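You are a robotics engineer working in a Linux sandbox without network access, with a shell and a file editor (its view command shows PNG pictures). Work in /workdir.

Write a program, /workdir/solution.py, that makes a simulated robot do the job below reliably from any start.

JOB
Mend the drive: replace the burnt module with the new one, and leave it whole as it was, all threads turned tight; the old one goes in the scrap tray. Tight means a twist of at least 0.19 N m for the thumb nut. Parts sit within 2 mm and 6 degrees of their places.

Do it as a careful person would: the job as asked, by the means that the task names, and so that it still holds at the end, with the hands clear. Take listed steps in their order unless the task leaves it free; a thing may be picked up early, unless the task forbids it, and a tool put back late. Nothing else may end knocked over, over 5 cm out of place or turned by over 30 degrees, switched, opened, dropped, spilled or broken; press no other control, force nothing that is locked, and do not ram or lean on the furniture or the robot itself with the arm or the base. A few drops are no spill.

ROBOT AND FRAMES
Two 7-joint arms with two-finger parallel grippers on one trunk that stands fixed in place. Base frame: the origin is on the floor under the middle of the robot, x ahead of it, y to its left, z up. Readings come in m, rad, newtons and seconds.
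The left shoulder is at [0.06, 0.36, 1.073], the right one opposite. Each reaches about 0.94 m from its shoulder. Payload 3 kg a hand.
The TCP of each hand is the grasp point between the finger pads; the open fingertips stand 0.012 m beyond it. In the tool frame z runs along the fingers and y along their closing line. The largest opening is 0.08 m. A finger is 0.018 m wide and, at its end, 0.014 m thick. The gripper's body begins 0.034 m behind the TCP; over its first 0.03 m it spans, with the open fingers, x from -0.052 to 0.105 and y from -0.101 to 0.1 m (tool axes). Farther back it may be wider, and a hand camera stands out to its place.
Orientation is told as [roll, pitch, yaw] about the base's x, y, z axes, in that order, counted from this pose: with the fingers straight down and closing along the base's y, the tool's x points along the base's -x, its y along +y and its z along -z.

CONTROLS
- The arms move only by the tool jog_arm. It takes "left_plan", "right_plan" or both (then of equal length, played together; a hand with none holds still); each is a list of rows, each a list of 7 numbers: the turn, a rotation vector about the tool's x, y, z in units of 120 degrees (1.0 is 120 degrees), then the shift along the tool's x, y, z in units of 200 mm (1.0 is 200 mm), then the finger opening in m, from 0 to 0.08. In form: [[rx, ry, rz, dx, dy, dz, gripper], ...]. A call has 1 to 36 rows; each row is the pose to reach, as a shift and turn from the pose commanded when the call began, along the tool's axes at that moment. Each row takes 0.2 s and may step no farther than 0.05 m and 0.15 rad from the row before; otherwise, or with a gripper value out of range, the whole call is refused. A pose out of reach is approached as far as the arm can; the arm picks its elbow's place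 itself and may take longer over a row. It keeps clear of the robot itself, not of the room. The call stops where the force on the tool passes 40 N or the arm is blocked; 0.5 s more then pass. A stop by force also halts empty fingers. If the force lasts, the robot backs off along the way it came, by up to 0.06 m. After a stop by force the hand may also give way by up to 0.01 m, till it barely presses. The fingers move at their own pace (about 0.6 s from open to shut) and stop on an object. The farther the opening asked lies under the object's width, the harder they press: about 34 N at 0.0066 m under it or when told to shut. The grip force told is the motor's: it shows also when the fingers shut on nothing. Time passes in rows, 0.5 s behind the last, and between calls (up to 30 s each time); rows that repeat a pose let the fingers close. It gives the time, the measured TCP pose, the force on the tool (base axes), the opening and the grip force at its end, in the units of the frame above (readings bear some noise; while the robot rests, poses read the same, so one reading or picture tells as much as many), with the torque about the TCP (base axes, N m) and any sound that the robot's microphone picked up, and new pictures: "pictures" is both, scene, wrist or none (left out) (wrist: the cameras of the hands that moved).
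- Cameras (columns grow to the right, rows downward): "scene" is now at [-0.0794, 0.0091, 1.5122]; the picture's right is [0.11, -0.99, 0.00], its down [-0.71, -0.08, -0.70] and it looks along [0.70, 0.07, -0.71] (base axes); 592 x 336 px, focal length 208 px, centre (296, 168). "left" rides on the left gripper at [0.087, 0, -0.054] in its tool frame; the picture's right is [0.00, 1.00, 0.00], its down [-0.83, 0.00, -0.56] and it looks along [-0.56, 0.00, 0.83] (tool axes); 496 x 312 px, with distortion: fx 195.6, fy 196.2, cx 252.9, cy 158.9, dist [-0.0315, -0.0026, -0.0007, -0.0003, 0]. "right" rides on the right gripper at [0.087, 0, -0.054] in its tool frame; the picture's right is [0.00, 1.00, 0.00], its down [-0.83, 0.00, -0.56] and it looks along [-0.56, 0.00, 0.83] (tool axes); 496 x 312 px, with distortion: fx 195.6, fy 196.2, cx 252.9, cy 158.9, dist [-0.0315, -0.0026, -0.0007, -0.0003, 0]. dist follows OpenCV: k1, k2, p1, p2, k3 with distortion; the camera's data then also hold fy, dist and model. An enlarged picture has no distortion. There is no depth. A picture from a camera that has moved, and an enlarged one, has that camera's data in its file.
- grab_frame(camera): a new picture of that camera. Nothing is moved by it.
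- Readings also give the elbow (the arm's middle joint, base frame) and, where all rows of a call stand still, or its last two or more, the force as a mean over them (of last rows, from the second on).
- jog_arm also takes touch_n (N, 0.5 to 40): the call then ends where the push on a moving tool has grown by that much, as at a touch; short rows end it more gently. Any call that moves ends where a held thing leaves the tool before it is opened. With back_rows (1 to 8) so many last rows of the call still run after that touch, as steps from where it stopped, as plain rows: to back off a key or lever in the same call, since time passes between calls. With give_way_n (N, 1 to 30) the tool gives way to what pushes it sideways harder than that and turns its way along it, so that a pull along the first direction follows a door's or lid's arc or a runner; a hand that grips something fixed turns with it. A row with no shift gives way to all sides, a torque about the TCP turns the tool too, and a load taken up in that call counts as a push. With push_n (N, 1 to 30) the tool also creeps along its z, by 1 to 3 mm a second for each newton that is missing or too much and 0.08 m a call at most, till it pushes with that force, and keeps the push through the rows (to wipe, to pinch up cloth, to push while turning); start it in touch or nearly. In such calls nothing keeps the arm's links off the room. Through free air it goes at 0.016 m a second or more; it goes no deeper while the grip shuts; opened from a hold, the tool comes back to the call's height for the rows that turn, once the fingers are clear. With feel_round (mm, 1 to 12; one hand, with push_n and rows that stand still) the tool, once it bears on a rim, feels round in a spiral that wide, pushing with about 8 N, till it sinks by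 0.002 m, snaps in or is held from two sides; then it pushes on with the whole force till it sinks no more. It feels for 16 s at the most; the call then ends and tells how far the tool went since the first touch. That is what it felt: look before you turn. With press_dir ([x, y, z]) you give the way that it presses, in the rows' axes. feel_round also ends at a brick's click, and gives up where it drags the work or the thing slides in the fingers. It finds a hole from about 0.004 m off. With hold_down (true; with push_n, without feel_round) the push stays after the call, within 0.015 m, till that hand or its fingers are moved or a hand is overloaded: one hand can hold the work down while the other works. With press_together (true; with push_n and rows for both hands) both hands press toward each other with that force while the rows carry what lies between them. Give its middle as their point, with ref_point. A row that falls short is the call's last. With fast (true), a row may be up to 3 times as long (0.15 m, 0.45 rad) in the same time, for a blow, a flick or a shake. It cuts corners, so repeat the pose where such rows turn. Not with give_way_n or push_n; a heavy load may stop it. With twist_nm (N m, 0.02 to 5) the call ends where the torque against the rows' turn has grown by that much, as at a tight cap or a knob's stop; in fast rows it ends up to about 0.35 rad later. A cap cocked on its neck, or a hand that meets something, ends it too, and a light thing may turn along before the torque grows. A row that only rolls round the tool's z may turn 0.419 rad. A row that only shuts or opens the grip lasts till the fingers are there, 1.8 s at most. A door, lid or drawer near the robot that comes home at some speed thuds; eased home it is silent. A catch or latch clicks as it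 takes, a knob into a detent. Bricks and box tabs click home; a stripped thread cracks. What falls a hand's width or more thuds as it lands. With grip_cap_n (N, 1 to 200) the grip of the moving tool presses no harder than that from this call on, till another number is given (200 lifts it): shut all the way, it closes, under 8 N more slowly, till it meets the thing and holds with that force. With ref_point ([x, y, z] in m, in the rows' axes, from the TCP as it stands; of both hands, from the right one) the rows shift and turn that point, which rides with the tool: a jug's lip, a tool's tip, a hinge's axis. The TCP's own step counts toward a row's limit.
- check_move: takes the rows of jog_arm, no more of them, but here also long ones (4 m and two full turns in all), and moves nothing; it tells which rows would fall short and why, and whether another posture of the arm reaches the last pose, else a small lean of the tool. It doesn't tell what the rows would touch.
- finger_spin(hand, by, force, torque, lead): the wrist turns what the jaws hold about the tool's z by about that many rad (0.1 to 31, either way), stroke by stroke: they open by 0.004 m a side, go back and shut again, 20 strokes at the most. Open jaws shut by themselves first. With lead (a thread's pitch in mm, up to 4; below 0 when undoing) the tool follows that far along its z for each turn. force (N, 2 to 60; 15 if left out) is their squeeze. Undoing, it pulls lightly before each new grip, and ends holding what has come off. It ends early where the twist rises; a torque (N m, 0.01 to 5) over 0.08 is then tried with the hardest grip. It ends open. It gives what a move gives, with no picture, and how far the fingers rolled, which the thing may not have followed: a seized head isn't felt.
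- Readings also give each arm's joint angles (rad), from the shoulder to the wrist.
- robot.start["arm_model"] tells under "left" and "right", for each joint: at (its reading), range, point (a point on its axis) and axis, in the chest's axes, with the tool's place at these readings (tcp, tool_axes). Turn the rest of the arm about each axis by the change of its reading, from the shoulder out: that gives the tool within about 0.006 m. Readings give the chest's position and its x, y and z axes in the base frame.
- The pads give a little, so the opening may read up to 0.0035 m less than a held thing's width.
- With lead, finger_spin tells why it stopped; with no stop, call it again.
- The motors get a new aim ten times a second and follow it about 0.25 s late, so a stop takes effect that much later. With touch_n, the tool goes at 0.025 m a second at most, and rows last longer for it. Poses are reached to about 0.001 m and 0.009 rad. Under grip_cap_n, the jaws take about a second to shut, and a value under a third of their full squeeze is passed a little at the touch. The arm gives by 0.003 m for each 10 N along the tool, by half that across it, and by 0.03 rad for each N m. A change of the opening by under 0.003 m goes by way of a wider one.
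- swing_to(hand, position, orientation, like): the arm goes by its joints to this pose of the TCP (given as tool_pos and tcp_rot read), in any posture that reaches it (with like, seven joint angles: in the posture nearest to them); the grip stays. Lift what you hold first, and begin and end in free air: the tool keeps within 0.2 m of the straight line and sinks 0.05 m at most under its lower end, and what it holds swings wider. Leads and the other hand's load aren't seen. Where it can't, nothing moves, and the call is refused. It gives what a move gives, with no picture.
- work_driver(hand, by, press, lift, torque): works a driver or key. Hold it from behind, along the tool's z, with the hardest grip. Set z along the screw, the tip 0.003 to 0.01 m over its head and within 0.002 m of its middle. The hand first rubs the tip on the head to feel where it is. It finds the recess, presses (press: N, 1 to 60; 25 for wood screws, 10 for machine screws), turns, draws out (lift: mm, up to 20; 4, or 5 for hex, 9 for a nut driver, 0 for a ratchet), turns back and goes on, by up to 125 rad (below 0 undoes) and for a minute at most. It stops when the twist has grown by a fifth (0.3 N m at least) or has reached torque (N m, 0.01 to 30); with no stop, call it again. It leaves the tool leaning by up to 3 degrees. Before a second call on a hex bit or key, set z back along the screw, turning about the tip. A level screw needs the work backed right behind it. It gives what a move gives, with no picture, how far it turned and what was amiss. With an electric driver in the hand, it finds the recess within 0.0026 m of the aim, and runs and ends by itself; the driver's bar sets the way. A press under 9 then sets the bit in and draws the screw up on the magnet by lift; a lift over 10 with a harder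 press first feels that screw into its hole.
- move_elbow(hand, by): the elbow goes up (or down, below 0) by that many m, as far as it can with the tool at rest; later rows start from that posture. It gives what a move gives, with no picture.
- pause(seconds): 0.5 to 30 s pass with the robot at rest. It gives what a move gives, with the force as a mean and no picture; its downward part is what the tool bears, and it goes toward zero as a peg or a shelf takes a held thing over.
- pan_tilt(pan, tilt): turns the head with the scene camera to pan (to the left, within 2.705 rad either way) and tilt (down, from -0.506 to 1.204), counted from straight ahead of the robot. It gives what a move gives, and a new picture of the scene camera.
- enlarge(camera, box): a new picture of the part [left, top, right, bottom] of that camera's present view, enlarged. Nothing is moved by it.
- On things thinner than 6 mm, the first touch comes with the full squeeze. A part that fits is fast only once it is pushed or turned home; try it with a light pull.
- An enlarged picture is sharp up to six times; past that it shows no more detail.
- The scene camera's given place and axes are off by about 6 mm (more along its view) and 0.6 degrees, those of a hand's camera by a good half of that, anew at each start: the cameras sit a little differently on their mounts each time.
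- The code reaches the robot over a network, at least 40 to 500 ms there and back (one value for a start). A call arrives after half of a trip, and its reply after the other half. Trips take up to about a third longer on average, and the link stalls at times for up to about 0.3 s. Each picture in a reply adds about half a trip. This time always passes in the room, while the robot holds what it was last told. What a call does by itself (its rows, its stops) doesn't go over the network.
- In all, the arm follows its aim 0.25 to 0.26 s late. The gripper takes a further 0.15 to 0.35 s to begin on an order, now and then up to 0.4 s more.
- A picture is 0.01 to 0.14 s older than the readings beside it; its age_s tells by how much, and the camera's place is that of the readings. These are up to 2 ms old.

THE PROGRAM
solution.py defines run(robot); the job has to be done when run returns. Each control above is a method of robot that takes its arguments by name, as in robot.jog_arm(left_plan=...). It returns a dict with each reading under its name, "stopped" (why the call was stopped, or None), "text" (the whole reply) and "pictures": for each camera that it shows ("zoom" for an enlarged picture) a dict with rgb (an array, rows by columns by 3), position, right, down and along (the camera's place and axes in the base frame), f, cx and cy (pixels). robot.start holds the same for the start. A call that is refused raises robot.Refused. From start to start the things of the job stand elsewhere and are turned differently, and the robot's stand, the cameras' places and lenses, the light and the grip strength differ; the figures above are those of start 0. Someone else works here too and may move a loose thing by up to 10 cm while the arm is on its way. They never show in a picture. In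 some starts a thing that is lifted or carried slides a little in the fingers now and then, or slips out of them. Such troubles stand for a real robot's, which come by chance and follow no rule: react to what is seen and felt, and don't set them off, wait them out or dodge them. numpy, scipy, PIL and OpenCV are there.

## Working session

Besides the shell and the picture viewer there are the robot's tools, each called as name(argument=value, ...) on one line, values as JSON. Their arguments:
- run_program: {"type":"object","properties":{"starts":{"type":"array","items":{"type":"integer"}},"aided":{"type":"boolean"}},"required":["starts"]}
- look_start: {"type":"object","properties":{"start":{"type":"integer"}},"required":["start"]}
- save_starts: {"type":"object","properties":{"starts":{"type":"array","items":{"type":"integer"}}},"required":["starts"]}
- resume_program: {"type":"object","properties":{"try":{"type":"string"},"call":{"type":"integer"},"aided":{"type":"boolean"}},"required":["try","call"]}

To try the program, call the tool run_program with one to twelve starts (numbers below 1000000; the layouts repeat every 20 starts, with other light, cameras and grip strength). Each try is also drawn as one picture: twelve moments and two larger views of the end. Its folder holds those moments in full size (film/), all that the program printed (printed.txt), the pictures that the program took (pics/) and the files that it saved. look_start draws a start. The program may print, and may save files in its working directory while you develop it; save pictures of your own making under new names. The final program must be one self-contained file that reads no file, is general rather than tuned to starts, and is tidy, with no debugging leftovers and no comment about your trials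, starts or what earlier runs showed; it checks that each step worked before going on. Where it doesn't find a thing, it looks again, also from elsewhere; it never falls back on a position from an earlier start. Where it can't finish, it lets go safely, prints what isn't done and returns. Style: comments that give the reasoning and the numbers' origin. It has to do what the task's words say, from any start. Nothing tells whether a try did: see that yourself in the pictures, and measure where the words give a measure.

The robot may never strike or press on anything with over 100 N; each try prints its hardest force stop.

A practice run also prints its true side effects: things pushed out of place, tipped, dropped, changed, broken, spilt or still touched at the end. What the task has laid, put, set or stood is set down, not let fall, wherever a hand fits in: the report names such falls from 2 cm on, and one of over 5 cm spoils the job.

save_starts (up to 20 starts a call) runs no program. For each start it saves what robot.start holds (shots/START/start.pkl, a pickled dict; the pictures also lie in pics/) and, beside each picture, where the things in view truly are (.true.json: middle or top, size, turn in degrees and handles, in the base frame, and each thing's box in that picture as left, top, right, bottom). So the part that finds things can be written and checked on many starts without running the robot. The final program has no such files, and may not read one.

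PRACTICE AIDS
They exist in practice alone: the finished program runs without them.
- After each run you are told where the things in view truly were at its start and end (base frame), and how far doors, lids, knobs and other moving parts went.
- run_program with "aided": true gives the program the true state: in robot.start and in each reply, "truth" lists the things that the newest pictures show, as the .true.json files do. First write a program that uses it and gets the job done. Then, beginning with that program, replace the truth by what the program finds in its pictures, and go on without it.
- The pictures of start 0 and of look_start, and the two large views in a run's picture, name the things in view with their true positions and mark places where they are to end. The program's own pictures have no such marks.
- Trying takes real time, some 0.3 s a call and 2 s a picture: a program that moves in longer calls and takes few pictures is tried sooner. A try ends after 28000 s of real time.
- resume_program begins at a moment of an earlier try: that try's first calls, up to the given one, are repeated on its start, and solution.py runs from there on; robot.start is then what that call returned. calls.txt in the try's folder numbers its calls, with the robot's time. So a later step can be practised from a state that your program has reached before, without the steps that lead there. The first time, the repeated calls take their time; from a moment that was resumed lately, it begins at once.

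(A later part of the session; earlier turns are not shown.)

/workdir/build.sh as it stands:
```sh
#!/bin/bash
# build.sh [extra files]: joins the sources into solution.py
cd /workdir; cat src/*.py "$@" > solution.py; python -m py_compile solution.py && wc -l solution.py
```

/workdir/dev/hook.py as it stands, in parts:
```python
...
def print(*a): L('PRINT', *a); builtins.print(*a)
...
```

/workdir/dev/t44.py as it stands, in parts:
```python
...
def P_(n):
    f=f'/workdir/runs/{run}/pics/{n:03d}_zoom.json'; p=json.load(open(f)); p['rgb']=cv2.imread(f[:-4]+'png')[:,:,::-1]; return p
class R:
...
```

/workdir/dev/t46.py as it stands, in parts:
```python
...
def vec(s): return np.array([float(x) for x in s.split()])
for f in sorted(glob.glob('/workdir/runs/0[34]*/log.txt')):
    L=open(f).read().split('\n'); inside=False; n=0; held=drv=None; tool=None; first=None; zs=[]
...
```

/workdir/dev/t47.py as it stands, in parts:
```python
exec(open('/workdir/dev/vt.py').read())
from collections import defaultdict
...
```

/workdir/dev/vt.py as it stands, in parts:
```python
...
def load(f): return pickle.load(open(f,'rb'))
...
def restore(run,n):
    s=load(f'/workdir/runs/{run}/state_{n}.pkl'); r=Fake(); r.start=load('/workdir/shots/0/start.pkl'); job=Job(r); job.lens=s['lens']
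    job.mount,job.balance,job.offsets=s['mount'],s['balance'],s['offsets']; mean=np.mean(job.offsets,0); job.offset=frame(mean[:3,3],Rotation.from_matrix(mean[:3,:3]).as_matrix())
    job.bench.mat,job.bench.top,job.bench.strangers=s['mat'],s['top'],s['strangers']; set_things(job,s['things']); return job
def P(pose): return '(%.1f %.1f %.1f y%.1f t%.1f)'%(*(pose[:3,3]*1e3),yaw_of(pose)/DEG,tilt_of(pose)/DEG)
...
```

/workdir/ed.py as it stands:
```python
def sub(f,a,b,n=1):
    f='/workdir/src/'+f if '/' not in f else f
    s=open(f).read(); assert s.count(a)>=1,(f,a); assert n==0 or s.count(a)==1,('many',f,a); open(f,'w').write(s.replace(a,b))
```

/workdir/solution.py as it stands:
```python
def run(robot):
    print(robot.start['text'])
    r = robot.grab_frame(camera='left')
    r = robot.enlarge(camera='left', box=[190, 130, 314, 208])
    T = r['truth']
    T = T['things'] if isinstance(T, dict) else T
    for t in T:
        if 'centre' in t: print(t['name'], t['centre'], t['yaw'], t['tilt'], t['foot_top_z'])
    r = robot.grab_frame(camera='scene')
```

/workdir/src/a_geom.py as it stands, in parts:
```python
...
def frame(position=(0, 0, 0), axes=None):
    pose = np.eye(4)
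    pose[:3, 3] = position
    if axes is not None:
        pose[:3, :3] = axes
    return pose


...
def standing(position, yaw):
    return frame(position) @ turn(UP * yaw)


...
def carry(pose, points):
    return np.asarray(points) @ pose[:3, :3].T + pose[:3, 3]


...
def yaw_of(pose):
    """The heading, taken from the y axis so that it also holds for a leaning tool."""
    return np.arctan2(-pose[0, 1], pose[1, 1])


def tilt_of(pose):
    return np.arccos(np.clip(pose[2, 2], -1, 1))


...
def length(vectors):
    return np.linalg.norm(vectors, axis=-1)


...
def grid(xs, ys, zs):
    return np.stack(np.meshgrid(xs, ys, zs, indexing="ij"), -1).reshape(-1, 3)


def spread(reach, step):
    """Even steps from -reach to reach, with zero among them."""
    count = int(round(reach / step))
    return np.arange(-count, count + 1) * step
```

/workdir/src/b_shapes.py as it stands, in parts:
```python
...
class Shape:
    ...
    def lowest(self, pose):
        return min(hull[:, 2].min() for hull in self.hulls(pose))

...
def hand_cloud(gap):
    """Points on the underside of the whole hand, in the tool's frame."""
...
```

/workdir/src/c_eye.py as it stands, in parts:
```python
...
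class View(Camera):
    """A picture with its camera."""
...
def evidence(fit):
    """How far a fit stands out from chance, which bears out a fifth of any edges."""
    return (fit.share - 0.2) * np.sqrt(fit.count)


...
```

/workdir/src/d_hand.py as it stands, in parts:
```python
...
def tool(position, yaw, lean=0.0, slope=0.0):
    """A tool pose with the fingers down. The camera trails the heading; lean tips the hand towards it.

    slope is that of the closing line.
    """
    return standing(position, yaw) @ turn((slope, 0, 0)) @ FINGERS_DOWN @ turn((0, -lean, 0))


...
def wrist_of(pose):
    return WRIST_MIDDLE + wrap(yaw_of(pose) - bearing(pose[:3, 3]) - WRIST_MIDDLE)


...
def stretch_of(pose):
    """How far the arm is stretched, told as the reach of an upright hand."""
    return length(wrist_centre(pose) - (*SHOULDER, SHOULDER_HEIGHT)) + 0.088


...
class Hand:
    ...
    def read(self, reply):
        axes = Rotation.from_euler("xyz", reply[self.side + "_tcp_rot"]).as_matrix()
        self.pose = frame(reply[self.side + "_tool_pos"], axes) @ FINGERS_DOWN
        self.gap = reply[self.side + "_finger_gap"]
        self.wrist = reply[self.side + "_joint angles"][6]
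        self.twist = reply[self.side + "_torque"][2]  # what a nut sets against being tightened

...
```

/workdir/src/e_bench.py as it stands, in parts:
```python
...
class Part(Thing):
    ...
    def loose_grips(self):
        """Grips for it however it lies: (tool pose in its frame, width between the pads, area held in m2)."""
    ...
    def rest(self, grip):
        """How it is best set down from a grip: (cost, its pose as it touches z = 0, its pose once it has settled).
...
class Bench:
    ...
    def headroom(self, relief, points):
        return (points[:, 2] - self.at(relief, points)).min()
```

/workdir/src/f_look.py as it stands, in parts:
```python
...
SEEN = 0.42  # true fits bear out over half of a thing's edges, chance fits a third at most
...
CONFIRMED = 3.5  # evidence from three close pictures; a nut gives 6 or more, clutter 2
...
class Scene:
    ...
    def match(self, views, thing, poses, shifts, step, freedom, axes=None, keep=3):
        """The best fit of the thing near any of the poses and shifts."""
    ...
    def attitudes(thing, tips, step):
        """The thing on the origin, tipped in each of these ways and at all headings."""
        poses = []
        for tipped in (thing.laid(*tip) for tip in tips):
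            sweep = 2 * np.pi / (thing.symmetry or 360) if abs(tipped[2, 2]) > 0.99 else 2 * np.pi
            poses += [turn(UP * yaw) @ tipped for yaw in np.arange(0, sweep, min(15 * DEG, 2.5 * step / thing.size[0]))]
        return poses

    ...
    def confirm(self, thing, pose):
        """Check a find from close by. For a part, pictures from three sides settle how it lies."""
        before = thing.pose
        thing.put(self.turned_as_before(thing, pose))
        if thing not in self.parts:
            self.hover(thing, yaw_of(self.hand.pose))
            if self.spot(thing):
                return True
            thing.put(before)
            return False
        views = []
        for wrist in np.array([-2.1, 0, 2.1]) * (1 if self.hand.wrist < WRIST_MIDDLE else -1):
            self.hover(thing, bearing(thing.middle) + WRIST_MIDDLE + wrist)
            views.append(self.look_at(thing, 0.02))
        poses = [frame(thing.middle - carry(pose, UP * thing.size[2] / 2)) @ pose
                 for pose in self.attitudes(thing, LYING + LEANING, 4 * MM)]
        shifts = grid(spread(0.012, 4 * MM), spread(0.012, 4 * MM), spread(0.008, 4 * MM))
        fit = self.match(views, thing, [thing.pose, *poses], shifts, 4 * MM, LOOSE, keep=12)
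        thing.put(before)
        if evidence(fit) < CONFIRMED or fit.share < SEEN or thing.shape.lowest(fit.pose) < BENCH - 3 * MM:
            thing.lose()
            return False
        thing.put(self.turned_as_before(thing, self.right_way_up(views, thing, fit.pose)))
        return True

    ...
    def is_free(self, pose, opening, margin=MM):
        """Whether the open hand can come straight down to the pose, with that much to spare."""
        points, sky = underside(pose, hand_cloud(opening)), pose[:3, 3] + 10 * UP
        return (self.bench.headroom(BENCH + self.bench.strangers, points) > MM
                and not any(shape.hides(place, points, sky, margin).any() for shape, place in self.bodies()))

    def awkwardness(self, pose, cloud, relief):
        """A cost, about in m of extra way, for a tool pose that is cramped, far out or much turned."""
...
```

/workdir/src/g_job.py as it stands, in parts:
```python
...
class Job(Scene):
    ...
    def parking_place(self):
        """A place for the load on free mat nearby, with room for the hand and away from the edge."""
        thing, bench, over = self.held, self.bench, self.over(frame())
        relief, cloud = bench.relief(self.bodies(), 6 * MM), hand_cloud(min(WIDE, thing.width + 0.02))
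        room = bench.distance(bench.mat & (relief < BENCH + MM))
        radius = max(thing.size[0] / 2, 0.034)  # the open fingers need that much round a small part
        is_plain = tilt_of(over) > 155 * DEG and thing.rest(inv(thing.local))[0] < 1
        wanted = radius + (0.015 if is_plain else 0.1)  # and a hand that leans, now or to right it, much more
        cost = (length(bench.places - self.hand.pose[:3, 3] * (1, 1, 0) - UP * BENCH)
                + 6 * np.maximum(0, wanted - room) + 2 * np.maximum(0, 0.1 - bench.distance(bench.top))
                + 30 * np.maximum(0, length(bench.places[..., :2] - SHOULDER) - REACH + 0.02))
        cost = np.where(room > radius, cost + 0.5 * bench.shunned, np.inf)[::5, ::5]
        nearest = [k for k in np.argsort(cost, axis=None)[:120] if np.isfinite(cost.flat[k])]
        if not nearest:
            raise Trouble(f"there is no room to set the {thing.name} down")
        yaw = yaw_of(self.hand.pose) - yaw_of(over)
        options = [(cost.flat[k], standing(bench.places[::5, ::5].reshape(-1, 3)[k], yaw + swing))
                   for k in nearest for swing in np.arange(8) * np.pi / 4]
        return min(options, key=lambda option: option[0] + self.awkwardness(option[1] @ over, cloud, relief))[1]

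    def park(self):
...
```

View /workdir/v/a.png

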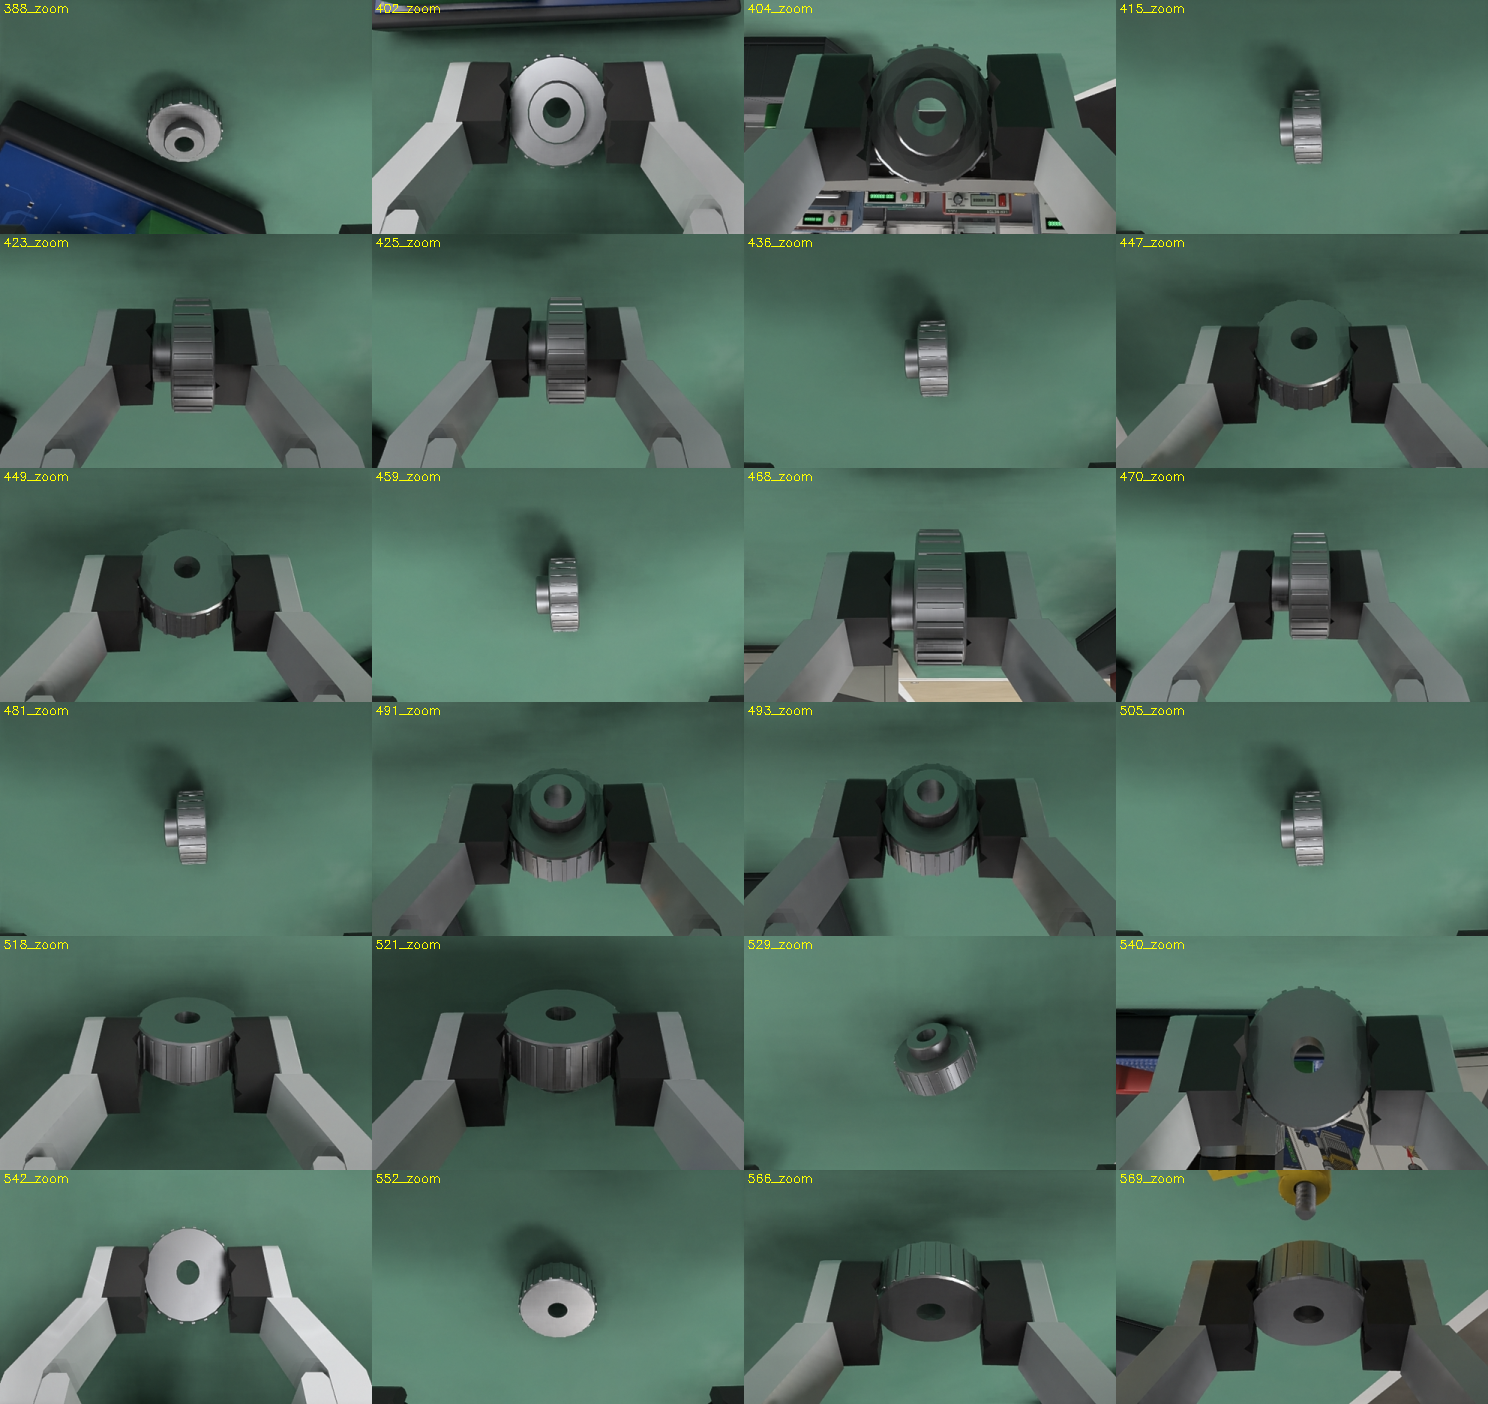

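```bash
cd /workdir; cat > dev/t50.py <<'E'
exec(open('/workdir/dev/vt.py').read())
run='047_start305'
job=restore('048_start305',max(int(f.split('_')[-1][:-4]) for f in glob.glob('/workdir/runs/048_start305/state_*')))
def V(n):
    f=f'/workdir/runs/{run}/pics/{n:03d}_zoom.json'; p=json.load(open(f)); p['rgb']=cv2.imread(f[:-4]+'png')[:,:,::-1]; return View(p,job.mount,job.balance)
thing=job.nuts[1]
for ns in ((413,415,417),(434,436,438),(457,459,461),(479,481,483),(503,505,507),(527,529,531)):
    views=[V(n) for n in ns]; hand=views[-1].told@inv(job.offset); job.hand.pose=hand; job.hand.wrist=wrist_of(hand)
    thing.put(standing((*hand[:2,3],BENCH),0))
    poses=[frame(thing.middle-carry(pose,UP*thing.size[2]/2))@pose for pose in job.attitudes(thing,LYING+LEANING,4*MM)]
    fit=job.match(views,thing,poses,grid(spread(0.012,4*MM),spread(0.012,4*MM),spread(0.008,4*MM)),4*MM,LOOSE,keep=12)
    thing.put(fit.pose); print(ns,'%.2f'%fit.share,P(fit.pose),'z axis',fit.pose[:3,2].round(2))
    relief=job.bench.relief([],0); opts=[]
    for grip,width,area in thing.loose_grips():
        pose,cloud=thing.pose@grip,hand_cloud(width+0.012)
        if job.bench.headroom(relief,carry(pose,cloud))>1.5*MM:
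            lever=length((carry(pose,(0,0,0.006))-thing.middle)[:2])
            c=(thing.rest(grip)[0],20*MM**2/area,10*lever,job.awkwardness(pose,cloud,relief))
            opts.append((sum(c),np.round(c,2),np.arcsin(-pose[2,0])/DEG,yaw_of(pose)/DEG,stretch_of(pose),wrist_of(pose),width,pose))
    opts.sort(key=lambda o:o[0])
    for o in opts[:1]+[o for o in opts if o[1][0]<0.9][:2]: print('   ',round(o[0],2),o[1],np.round(o[2:7],3),job.is_free(o[7],o[6]+0.012))
E
python dev/t50.py
```

```text
(413, 415, 417) 0.62 (783.2 322.7 752.0 y43.7 t90.5) z axis [ 0.72  0.69 -0.01]
    1.16 [1.   0.12 0.   0.04] [ 0.0000e+00 -4.6266e+01  7.4000e-01 -7.0300e-01  1.5000e-02] True
    1.74 [0.2  0.19 0.04 1.31] [ 3.00000e+01 -1.36266e+02  8.23000e-01 -2.28100e+00  2.40000e-02] True
    1.83 [0.1  0.25 0.08 1.4 ] [ 3.00000e+01 -1.36266e+02  8.26000e-01 -2.28500e+00  2.40000e-02] True
(434, 436, 438) 0.60 (784.0 325.6 752.0 y44.3 t90.3) z axis [ 0.72  0.7  -0.01]
    1.16 [1.   0.12 0.   0.04] [ 0.0000e+00 -4.5722e+01  7.4000e-01 -6.9800e-01  1.5000e-02] True
    1.75 [0.2  0.19 0.04 1.32] [ 3.00000e+01 -1.35722e+02  8.23000e-01 -2.27600e+00  2.40000e-02] True
    1.83 [0.1  0.25 0.08 1.41] [ 3.00000e+01 -1.35722e+02  8.27000e-01 -2.27900e+00  2.40000e-02] True
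(457, 459, 461) 0.59 (785.8 325.3 751.9 y44.3 t90.4) z axis [ 0.72  0.7  -0.01]
    1.17 [1.   0.12 0.   0.04] [ 0.0000e+00 -4.5693e+01  7.4200e-01 -6.9700e-01  1.5000e-02] True
    1.71 [0.2  0.19 0.04 1.28] [ 2.99920e+01 -1.35686e+02  8.22000e-01 -2.27500e+00  2.40000e-02] True
    1.8 [0.1  0.25 0.08 1.37] [ 2.99920e+01 -1.35686e+02  8.25000e-01 -2.27800e+00  2.40000e-02] True
(479, 481, 483) 0.61 (786.8 322.6 751.7 y43.9 t90.7) z axis [ 0.72  0.69 -0.01]
    1.16 [1.   0.12 0.   0.04] [ 0.0000e+00 -4.6102e+01  7.4400e-01 -7.0100e-01  1.5000e-02] True
    1.84 [0.2  0.19 0.04 1.41] [ 3.00000e+01 -1.36102e+02  8.27000e-01 -2.27800e+00  2.40000e-02] True
    1.93 [0.1  0.25 0.08 1.5 ] [ 3.00000e+01 -1.36102e+02  8.30000e-01 -2.28200e+00  2.40000e-02] True
(503, 505, 507) 0.61 (784.5 325.2 752.0 y45.0 t90.4) z axis [ 0.71  0.71 -0.01]
    1.16 [1.   0.12 0.   0.04] [-0.0000e+00 -4.5045e+01  7.4100e-01 -6.8600e-01  1.5000e-02] True
    1.72 [0.2  0.19 0.04 1.29] [ 3.00000e+01 -1.35044e+02  8.23000e-01 -2.26300e+00  2.40000e-02] True
    1.81 [0.1  0.25 0.08 1.38] [ 3.00000e+01 -1.35044e+02  8.26000e-01 -2.26700e+00  2.40000e-02] True
(527, 529, 531) 0.59 (789.2 323.3 751.6 y-167.8 t89.5) z axis [0.04 1.   0.01]
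    0.44 [0.1  0.25 0.04 0.05] [-5.5000e+01  8.7892e+01  7.7600e-01  1.6210e+00  2.4000e-02] True
    0.44 [0.1  0.25 0.04 0.05] [-5.5000e+01  8.7892e+01  7.7600e-01  1.6210e+00  2.4000e-02] True
    0.44 [0.2  0.19 0.04 0.02] [ 3.0000e+01 -9.2108e+01  7.5100e-01 -1.5170e+00  2.4000e-02] True
```

```bash
cd /workdir; PYTHONPATH=. python - <<'E'
from ed import sub
sub('g_job.py', """        is_plain = tilt_of(over) > 155 * DEG and thing.rest(inv(thing.local))[0] < 1
""", """        left, _, settled = thing.rest(inv(thing.local))
        poses, is_plain = [over], tilt_of(over) > 155 * DEG and left < 1
        if abs(settled[2, 2]) < 0.5:  # it will lie on its side, and the grip that rights it leans out over its top
            poses.append(tool(UP * 0.02, np.arctan2(-settled[1, 2], -settled[0, 2]), 30 * DEG))
""")
sub('g_job.py', """        return min(options, key=lambda option: option[0] + self.awkwardness(option[1] @ over, cloud, relief))[1]
""", """        return min(options, key=lambda option: option[0] + sum(self.awkwardness(option[1] @ pose, cloud, relief)
                                                               for pose in poses))[1]
""")
sub('f_look.py', """        if evidence(fit) < CONFIRMED or fit.share < SEEN or thing.shape.lowest(fit.pose) < BENCH - 3 * MM:
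""", """        in_drive = carry(inv(self.drive.pose) @ fit.pose, UP * thing.size[2] / 2) - UP * self.drive.size[2] / 2
        is_sunk = thing.shape.lowest(fit.pose) < BENCH - 3 * MM or np.all(np.abs(in_drive) < self.drive.size / 2)
        if evidence(fit) < CONFIRMED or fit.share < SEEN or is_sunk:
""")
E
cat dev/inject.py; grep -h "Stopped" runs/04[0-7]*/printed.txt | cut -c1-100; grep -c slipped runs/04[017]*/printed.txt | grep -v ":0"
```

```text
# ---- practice only: let go of the load now and then, and put beliefs off as if things had been moved
_PLANS = [dict(drop={'first nut': (0.5, 1), 'second nut': (0.3, 2), 'fan': (0.3, 1)}, move=['new module', 'scrap tray']),
          dict(drop={'finger guard': (0.3, 2), 'heat sink': (0.3, 2)}, move=['first nut', 'fan'])]
_rng = None; _drops = {}; _plan = None
def _init(self):
    global _rng, _plan
    if _rng is None:
        _rng = np.random.default_rng(int(abs(self.lens['position'][1]) * 1e4) + 1); _plan = _PLANS[_rng.integers(len(_PLANS))]; L('PLAN', _plan)
_go = Scene.go
def _go2(self, *path, **options):
    _init(self); t = self.held; D = _plan['drop']
    if t and t.name in D and _drops.get(t.name, 0) < D[t.name][1] and apart(self.hand.pose, path[-1])[0] > 0.008 and _rng.random() < D[t.name][0]:
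        _drops[t.name] = _drops.get(t.name, 0) + 1
        poses = self.hand.way(path, 0.005, 0.05); k = _rng.integers(len(poses) // 3, len(poses))
        self.hand.move(*poses[k % 4:k + 1:4], step=0.03)
        L('INJECT drop', t.name, _p(t.pose)); self.hand.grip(self.hand.gap + 0.004); self.hand.move(raised(self.hand.pose, 0.012), step=0.004); self.hand.gap = 0.0
        self.check_load()
    return _go(self, *path, **options)
Scene.go = _go2
def _shift(self, t):
    _init(self)
    if t.name in _plan['move'] and t.carrier is None and not t.lost:
        _plan['move'].remove(t.name); a = _rng.uniform(0, 6.28); d = _rng.uniform(0.03, 0.1)
        t.put(frame((d * np.cos(a), d * np.sin(a), 0)) @ t.pose @ turn(UP * _rng.uniform(-0.3, 0.3))); L('INJECT move', t.name, round(d, 3), _p(t.pose))
_pick = Job.pick
def _pick2(self, thing, *a):
    _shift(self, thing); _pick(self, thing, *a)
    if thing is self.burnt: _shift(self, self.tray)
    if thing.name == 'fan' and a: _shift(self, self.drive)
Job.pick = _pick2
Stopped, as the fingers met something on the way to the second nut. Not done: screw the second nut o
Stopped, as the finger guard can't be stood up. Not done: fit the finger guard; screw the first nut 
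Stopped, as there is no room for the fingers round the second nut. Not done: screw the second nut on
Stopped, as the arm was stopped: the pose is out of reach. Not done: fit the heat sink; fit the fan;
Stopped, as the burnt module can't be laid in the tray from this grip. Not done: scrap the burnt mod
Stopped, as the second nut isn't found. Not done: take the second nut off; lift the finger guard off
runs/040_start102/printed.txt:2
runs/040_start104/printed.txt:3
runs/040_start107/printed.txt:1
runs/040_start114/printed.txt:1
runs/041_start120/printed.txt:1
runs/041_start124/printed.txt:2
runs/041_start125/printed.txt:1
runs/047_start304/printed.txt:1
runs/047_start305/printed.txt:2
```

```bash
cd /workdir; ./build.sh dev/hook.py dev/inject.py
```

```text
2035 solution.py
```

run_program(starts=[302,305,112,113,216,304,18,139], aided=true)

```text
start 302: the program ran to its end; ended at 1154 s after 495 calls; force stops 0; side effects: none; picture: runs/050_start302/film.png
truly, at the start (base frame, m): motor drive middle [0.66, 0.194, 0.787], turned -119.0 degrees; new module middle [0.415, 0.03, 0.755], turned -27.0 degrees; drive heat sink middle [0.66, 0.193, 0.786], turned -119.0 degrees; drive fan middle [0.66, 0.193, 0.805], turned -119.0 degrees; finger guard middle [0.66, 0.194, 0.818], turned -119.0 degrees; thumb nut middle [0.677, 0.225, 0.83], turned -119.0 degrees; thumb nut middle [0.643, 0.162, 0.83], turned -119.0 degrees; scrap tray top [0.53, -0.049, 0.744], turned -135.0 degrees; scrap tray middle [0.53, -0.049, 0.752], turned -135.0 degrees; motor drive leaflet middle [0.814, -0.012, 0.873], turned -136.0 degrees; spares plate middle [0.415, 0.03, 0.744], turned -117.0 degrees; placer nozzle middle [0.868, 0.442, 0.769], turned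 -135.0 degrees
truly, at the end (base frame, m): motor drive middle [0.656, 0.194, 0.787], turned -119.0 degrees; drive heat sink middle [0.655, 0.194, 0.786], turned -119.0 degrees; drive fan middle [0.656, 0.194, 0.805], turned -119.0 degrees; finger guard middle [0.656, 0.193, 0.818], turned -119.0 degrees; thumb nut middle [0.673, 0.225, 0.83], turned 97.0 degrees; thumb nut middle [0.638, 0.162, 0.83], turned -35.0 degrees; burnt module middle [0.532, -0.047, 0.751], turned -141.0 degrees; scrap tray top [0.53, -0.049, 0.744], turned -135.0 degrees; spares plate middle [0.415, 0.03, 0.744], turned -117.0 degrees; scrap tray middle [0.53, -0.049, 0.752], turned -135.0 degrees
Trying again, as the finger guard slipped out of the fingers.
Trying again, as the finger guard slipped out of the fingers.
The drive is mended, both nuts are tight and the burnt module lies in the scrap tray.

start 305: the program ran to its end; ended at 1099 s after 508 calls; force stops 0; side effects: none; picture: runs/050_start305/film.png
truly, at the start (base frame, m): motor drive middle [0.745, 0.137, 0.787], turned -90.0 degrees; new module middle [0.505, -0.022, 0.755], turned -41.0 degrees; drive heat sink middle [0.745, 0.137, 0.786], turned -90.0 degrees; drive fan middle [0.745, 0.137, 0.805], turned -90.0 degrees; finger guard middle [0.745, 0.137, 0.818], turned -90.0 degrees; thumb nut middle [0.745, 0.173, 0.83], turned -90.0 degrees; thumb nut middle [0.745, 0.101, 0.83], turned -90.0 degrees; scrap tray top [0.601, -0.12, 0.744], turned -135.0 degrees; scrap tray middle [0.601, -0.12, 0.752], turned -135.0 degrees; spares plate middle [0.505, -0.022, 0.744], turned -131.0 degrees; motor drive leaflet middle [0.874, -0.086, 0.873], turned -134.0 degrees
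truly, at the end (base frame, m): motor drive middle [0.74, 0.136, 0.787], turned -91.0 degrees; drive heat sink middle [0.74, 0.136, 0.786], turned -91.0 degrees; drive fan middle [0.741, 0.136, 0.805], turned -90.0 degrees; finger guard middle [0.74, 0.136, 0.818], turned -91.0 degrees; thumb nut middle [0.741, 0.172, 0.83], turned 138.0 degrees; thumb nut middle [0.74, 0.1, 0.83], turned -33.0 degrees; burnt module middle [0.602, -0.121, 0.751], turned -136.0 degrees; scrap tray top [0.601, -0.12, 0.744], turned -135.0 degrees; spares plate middle [0.505, -0.022, 0.744], turned -131.0 degrees
Trying again, as the finger guard slipped out of the fingers.
Trying again, as the finger guard slipped out of the fingers.
Trying again, as the heat sink slipped out of the fingers.
Trying again, as the heat sink slipped out of the fingers.
The drive is mended, both nuts are tight and the burnt module lies in the scrap tray.

start 112: the program ran to its end; ended at 1248 s after 543 calls; force stops 0; side effects: none; picture: runs/050_start112/film.png
truly, at the start (base frame, m): motor drive middle [0.743, 0.097, 0.787], turned -120.0 degrees; new module middle [0.44, -0.056, 0.755], turned -47.0 degrees; drive heat sink middle [0.743, 0.097, 0.786], turned -120.0 degrees; drive fan middle [0.743, 0.097, 0.805], turned -120.0 degrees; finger guard middle [0.743, 0.097, 0.818], turned -120.0 degrees; thumb nut middle [0.761, 0.128, 0.83], turned -120.0 degrees; thumb nut middle [0.725, 0.066, 0.83], turned -120.0 degrees; scrap tray top [0.53, -0.191, 0.744], turned -135.0 degrees; scrap tray middle [0.53, -0.191, 0.752], turned -135.0 degrees; motor drive leaflet middle [0.807, -0.182, 0.873], turned -134.0 degrees; spares plate middle [0.44, -0.056, 0.744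], turned -137.0 degrees; placer nozzle middle [0.868, 0.3, 0.769], turned -135.0 degrees
truly, at the end (base frame, m): motor drive middle [0.741, 0.095, 0.787], turned -121.0 degrees; drive heat sink middle [0.741, 0.095, 0.786], turned -121.0 degrees; drive fan middle [0.741, 0.095, 0.805], turned -121.0 degrees; finger guard middle [0.741, 0.095, 0.818], turned -121.0 degrees; thumb nut middle [0.759, 0.126, 0.83], turned 88.0 degrees; thumb nut middle [0.722, 0.064, 0.83], turned -45.0 degrees; burnt module middle [0.533, -0.194, 0.751], turned -136.0 degrees; scrap tray top [0.53, -0.191, 0.744], turned -135.0 degrees; placer nozzle middle [0.868, 0.3, 0.769], turned -135.0 degrees; spares plate middle [0.44, -0.056, 0.744], turned -137.0 degrees; mini reel middle [0.919, 0.214, 0.793], turned -135.0 degrees
Trying again, as the finger guard slipped out of the fingers.
Trying again, as the heat sink slipped out of the fingers.
Trying again, as the heat sink slipped out of the fingers.
Trying again, as the finger guard slipped out of the fingers.
The drive is mended, both nuts are tight and the burnt module lies in the scrap tray.

start 113: the program ran to its end; ended at 857 s after 450 calls; force stops 0; side effects: none; picture: runs/050_start113/film.png
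truly, at the start (base frame, m): motor drive middle [0.637, 0.193, 0.787], turned -87.0 degrees; new module middle [0.416, -0.018, 0.755], turned -36.0 degrees; drive heat sink middle [0.637, 0.193, 0.786], turned -87.0 degrees; drive fan middle [0.637, 0.193, 0.805], turned -87.0 degrees; finger guard middle [0.637, 0.193, 0.818], turned -87.0 degrees; thumb nut middle [0.635, 0.229, 0.83], turned -87.0 degrees; thumb nut middle [0.639, 0.157, 0.83], turned -87.0 degrees; scrap tray top [0.53, -0.12, 0.744], turned -135.0 degrees; spares plate middle [0.416, -0.018, 0.744], turned -126.0 degrees; scrap tray middle [0.53, -0.12, 0.752], turned -135.0 degrees
truly, at the end (base frame, m): motor drive middle [0.631, 0.196, 0.787], turned -86.0 degrees; drive heat sink middle [0.631, 0.196, 0.786], turned -86.0 degrees; drive fan middle [0.631, 0.196, 0.805], turned -86.0 degrees; finger guard middle [0.631, 0.196, 0.818], turned -86.0 degrees; thumb nut middle [0.628, 0.232, 0.83], turned 140.0 degrees; thumb nut middle [0.633, 0.16, 0.83], turned 58.0 degrees; burnt module middle [0.532, -0.123, 0.751], turned 44.0 degrees; scrap tray top [0.53, -0.12, 0.744], turned -135.0 degrees; spares plate middle [0.416, -0.018, 0.744], turned -126.0 degrees
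The drive is mended, both nuts are tight and the burnt module lies in the scrap tray.

start 216: the program ran to its end; ended at 1084 s after 537 calls; force stops 0; side effects: none; picture: runs/050_start216/film.png
truly, at the start (base frame, m): motor drive middle [0.691, 0.11, 0.787], turned -145.0 degrees; new module middle [0.382, 0.085, 0.755], turned -56.0 degrees; drive heat sink middle [0.691, 0.11, 0.786], turned -145.0 degrees; drive fan middle [0.691, 0.11, 0.805], turned -145.0 degrees; finger guard middle [0.691, 0.11, 0.818], turned -145.0 degrees; thumb nut middle [0.72, 0.13, 0.83], turned -145.0 degrees; thumb nut middle [0.661, 0.089, 0.83], turned -145.0 degrees; scrap tray top [0.497, 0.192, 0.744], turned -52.0 degrees; spares plate middle [0.382, 0.085, 0.744], turned -146.0 degrees; scrap tray middle [0.497, 0.192, 0.752], turned -52.0 degrees; motor drive leaflet middle [0.798, -0.049, 0.873], turned -135.0 degrees; placer nozzle middle [0.868, 0.442, 0.769], turned -135.0 degrees
truly, at the end (base frame, m): motor drive middle [0.694, 0.11, 0.787], turned -144.0 degrees; drive heat sink middle [0.695, 0.11, 0.786], turned -145.0 degrees; drive fan middle [0.695, 0.11, 0.805], turned -145.0 degrees; finger guard middle [0.694, 0.11, 0.818], turned -145.0 degrees; thumb nut middle [0.724, 0.131, 0.83], turned 87.0 degrees; thumb nut middle [0.665, 0.089, 0.83], turned 1.0 degrees; burnt module middle [0.496, 0.193, 0.751], turned 128.0 degrees; scrap tray top [0.497, 0.192, 0.744], turned -52.0 degrees; scrap tray middle [0.497, 0.192, 0.752], turned -52.0 degrees; spares plate middle [0.382, 0.085, 0.744], turned -146.0 degrees; motor drive leaflet middle [0.798, -0.049, 0.873], turned -135.0 degrees
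Trying again, as the finger guard slipped out of the fingers.
Trying again, as the finger guard slipped out of the fingers.
The drive is mended, both nuts are tight and the burnt module lies in the scrap tray.

start 304: the program ran to its end; ended at 1242 s after 556 calls; force stops 0; side effects: none; picture: runs/050_start304/film.png
truly, at the start (base frame, m): motor drive middle [0.663, 0.245, 0.787], turned -129.0 degrees; new module middle [0.35, 0.107, 0.755], turned -57.0 degrees; drive heat sink middle [0.663, 0.245, 0.786], turned -129.0 degrees; drive fan middle [0.663, 0.245, 0.805], turned -129.0 degrees; finger guard middle [0.663, 0.245, 0.818], turned -129.0 degrees; thumb nut middle [0.686, 0.273, 0.83], turned -129.0 degrees; thumb nut middle [0.64, 0.217, 0.83], turned -129.0 degrees; scrap tray top [0.575, -0.011, 0.744], turned -77.0 degrees; scrap tray middle [0.575, -0.011, 0.752], turned -77.0 degrees; motor drive leaflet middle [0.798, -0.049, 0.873], turned -135.0 degrees; spares plate middle [0.35, 0.107, 0.744], turned -147.0 degrees
truly, at the end (base frame, m): motor drive middle [0.658, 0.25, 0.787], turned -133.0 degrees; drive heat sink middle [0.658, 0.249, 0.786], turned -133.0 degrees; drive fan middle [0.658, 0.25, 0.805], turned -133.0 degrees; finger guard middle [0.658, 0.25, 0.818], turned -133.0 degrees; thumb nut middle [0.682, 0.276, 0.83], turned 96.0 degrees; thumb nut middle [0.633, 0.223, 0.83], turned -34.0 degrees; burnt module middle [0.577, -0.014, 0.751], turned -93.0 degrees; scrap tray top [0.575, -0.011, 0.744], turned -77.0 degrees; spares plate middle [0.35, 0.107, 0.744], turned -147.0 degrees; scrap tray middle [0.575, -0.011, 0.752], turned -77.0 degrees
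Trying again, as the finger guard slipped out of the fingers.
Trying again, as the finger guard slipped out of the fingers.
Trying again, as the heat sink slipped out of the fingers.
Trying again, as the fan slipped out of the fingers.
The drive is mended, both nuts are tight and the burnt module lies in the scrap tray.

start 18: the program ran to its end; ended at 1415 s after 605 calls; force stops 0; side effects: none; picture: runs/050_start18/film.png
truly, at the start (base frame, m): motor drive middle [0.681, 0.115, 0.787], turned -172.0 degrees; new module middle [0.545, 0.027, 0.755], turned -48.0 degrees; drive heat sink middle [0.681, 0.115, 0.786], turned -172.0 degrees; drive fan middle [0.681, 0.115, 0.805], turned -172.0 degrees; finger guard middle [0.681, 0.115, 0.818], turned -172.0 degrees; thumb nut middle [0.717, 0.12, 0.83], turned -172.0 degrees; thumb nut middle [0.645, 0.11, 0.83], turned -172.0 degrees; scrap tray top [0.53, -0.12, 0.744], turned -135.0 degrees; scrap tray middle [0.53, -0.12, 0.752], turned -135.0 degrees; motor drive leaflet middle [0.785, -0.111, 0.873], turned -136.0 degrees; spares plate middle [0.545, 0.027, 0.744], turned -138.0 degrees; placer nozzle middle [0.868, 0.371, 0.769], turned -135.0 degrees; mini reel middle [0.919, 0.285, 0.793], turned -135.0 degrees
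truly, at the end (base frame, m): motor drive middle [0.68, 0.115, 0.787], turned -173.0 degrees; drive heat sink middle [0.68, 0.114, 0.786], turned -173.0 degrees; drive fan middle [0.68, 0.114, 0.805], turned -173.0 degrees; finger guard middle [0.68, 0.115, 0.818], turned -173.0 degrees; thumb nut middle [0.716, 0.119, 0.83], turned 43.0 degrees; thumb nut middle [0.644, 0.11, 0.83], turned -173.0 degrees; burnt module middle [0.531, -0.121, 0.751], turned -135.0 degrees; scrap tray top [0.53, -0.12, 0.744], turned -135.0 degrees; spares plate middle [0.545, 0.027, 0.744], turned -138.0 degrees
Trying again, as the fan slipped out of the fingers.
Trying again, as the first nut slipped out of the fingers.
Trying again, as the first nut slipped out of the fingers.
Trying again, as the second nut slipped out of the fingers.
Trying again, as the second nut has dropped onto its stud.
The drive is mended, both nuts are tight and the burnt module lies in the scrap tray.

start 139: the program ran to its end; ended at 1125 s after 538 calls; force stops 0; side effects: none; picture: runs/050_start139/film.png
truly, at the start (base frame, m): motor drive middle [0.774, 0.065, 0.787], turned -161.0 degrees; new module middle [0.467, -0.109, 0.755], turned -41.0 degrees; drive heat sink middle [0.774, 0.065, 0.786], turned -161.0 degrees; drive fan middle [0.774, 0.065, 0.805], turned -161.0 degrees; finger guard middle [0.774, 0.065, 0.818], turned -161.0 degrees; thumb nut middle [0.808, 0.077, 0.83], turned -161.0 degrees; thumb nut middle [0.74, 0.053, 0.83], turned -161.0 degrees; burnt module middle [0.774, 0.065, 0.767], turned -161.0 degrees; scrap tray top [0.701, -0.124, 0.744], turned 22.0 degrees; scrap tray middle [0.701, -0.124, 0.752], turned 22.0 degrees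; motor drive leaflet middle [0.909, -0.206, 0.873], turned -132.0 degrees; spares plate middle [0.467, -0.109, 0.744], turned -131.0 degrees
truly, at the end (base frame, m): motor drive middle [0.754, 0.072, 0.787], turned -159.0 degrees; drive heat sink middle [0.755, 0.071, 0.786], turned -159.0 degrees; drive fan middle [0.755, 0.071, 0.805], turned -159.0 degrees; finger guard middle [0.754, 0.071, 0.818], turned -159.0 degrees; thumb nut middle [0.788, 0.085, 0.83], turned 39.0 degrees; thumb nut middle [0.721, 0.059, 0.83], turned -42.0 degrees; burnt module middle [0.699, -0.124, 0.751], turned -174.0 degrees; scrap tray top [0.701, -0.124, 0.744], turned 22.0 degrees; spares plate middle [0.467, -0.109, 0.744], turned -131.0 degrees
Trying again, as the first nut slipped out of the fingers.
Trying again, as the second nut slipped out of the fingers.
Trying again, as the second nut slipped out of the fingers.
Trying again, as the fan slipped out of the fingers.
The drive is mended, both nuts are tight and the burnt module lies in the scrap tray.
```

```bash
cd /workdir; sed -i 's#runs/0\[34\]\*#runs/05*#' dev/t46.py; python dev/t46.py; for r in runs/050_*; do echo $r; awk '/> fit new module/{f=1} /> fit heat sink/{f=0} f' $r/log.txt | grep "< spot True" | tail -1 | sed -E 's/ +/ /g' | cut -c1-120; grep -e "< loose" $r/log.txt | sed -E 's/.*lean/lean/' | tr '\n' ';'; echo; done
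```

```text
050_start112 1 [ 0.1 -0.4  0.7  0.5 -0.3  0.8]
050_start113 1 [ 0.4 -0.7 -0.5  0.8  0.   0.3]
050_start139 1 [-0.7  0.2  0.1  0.1 -0.4  0.5]
050_start18 2 [-1.4  0.6  0.1  0.6  0.4  0.5]
050_start216 1 [-0.4  0.2  0.4  0.   0.   0.9]
050_start302 1 [-0.   0.2 -0.6  0.9 -0.3  0.3]
050_start304 1 [-0.4  0.3  0.3  0.2 -0.2  0.6]
050_start305 1 [ 0.6 -0.3  0.6  0.7 -0.8  0.6]
8 [-0.22  0.01  0.14  0.46 -0.2   0.56] [0.61 0.41 0.44 0.33 0.35 0.2 ]
0.681690145924621 0.5549196870640902
runs/050_start112
 687.5 #264 < spot True (744.2 96.2 760.0 y-119.6 t0.0) ERR [0.2 0.2 0. ] y0.4 tilt 0
lean -25 w 50.0 rest 0.00 cpu 4.4;
runs/050_start113
 378.7 #183 < spot True (637.0 193.5 760.0 y-86.7 t0.0) ERR [1. 0.5 0. ] y0.3 tilt 0

runs/050_start139
 622.0 #270 < spot True (756.1 68.8 760.0 y-160.2 t0.0) ERR [ 0.1 -0.2 0. ] y-0.2 tilt 0

runs/050_start18
 684.2 #257 < spot True (680.7 114.2 760.0 y-172.0 t0.0) ERR [-0.3 0.2 0. ] y0.0 tilt 0
lean 20 w 50.0 rest 0.00 cpu 4.9;lean 30 w 24.5 rest 0.10 cpu 1.3;lean 30 w 24.5 rest 1.20 cpu 0.8;lean 30 w 24.5 rest 0.10 cpu 1.1;
runs/050_start216
 438.5 #204 < spot True (692.3 111.2 760.0 y-143.9 t0.0) ERR [0.3 0.2 0. ] y0.1 tilt 0
lean 20 w 50.0 rest 0.00 cpu 0.6;lean 0 w 50.0 rest 0.00 cpu 0.8;
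runs/050_start302
 477.6 #197 < spot True (661.1 192.9 760.0 y-118.1 t0.0) ERR [ 1.1 -0.1 0. ] y-0.1 tilt 0

runs/050_start304
 672.5 #268 < spot True (663.1 246.4 760.0 y-128.7 t0.0) ERR [0.1 0.4 0. ] y0.3 tilt 0
lean -25 w 50.0 rest 0.00 cpu 1.8;lean -10 w 50.0 rest 0.00 cpu 4.4;lean 10 w 50.0 rest 0.00 cpu 0.7;
runs/050_start305
 604.4 #242 < spot True (742.5 137.2 760.0 y-89.2 t0.0) ERR [-0.5 0.2 0. ] y-0.2 tilt 0
```

```bash
cd /workdir; cp -r src old/c13b; ./build.sh; grep -nE "open\(|pickle|truth|np\.load|imwrite|HOOK|INJECT" solution.py; awk 'length>130' solution.py
```

```text
1901 solution.py
```

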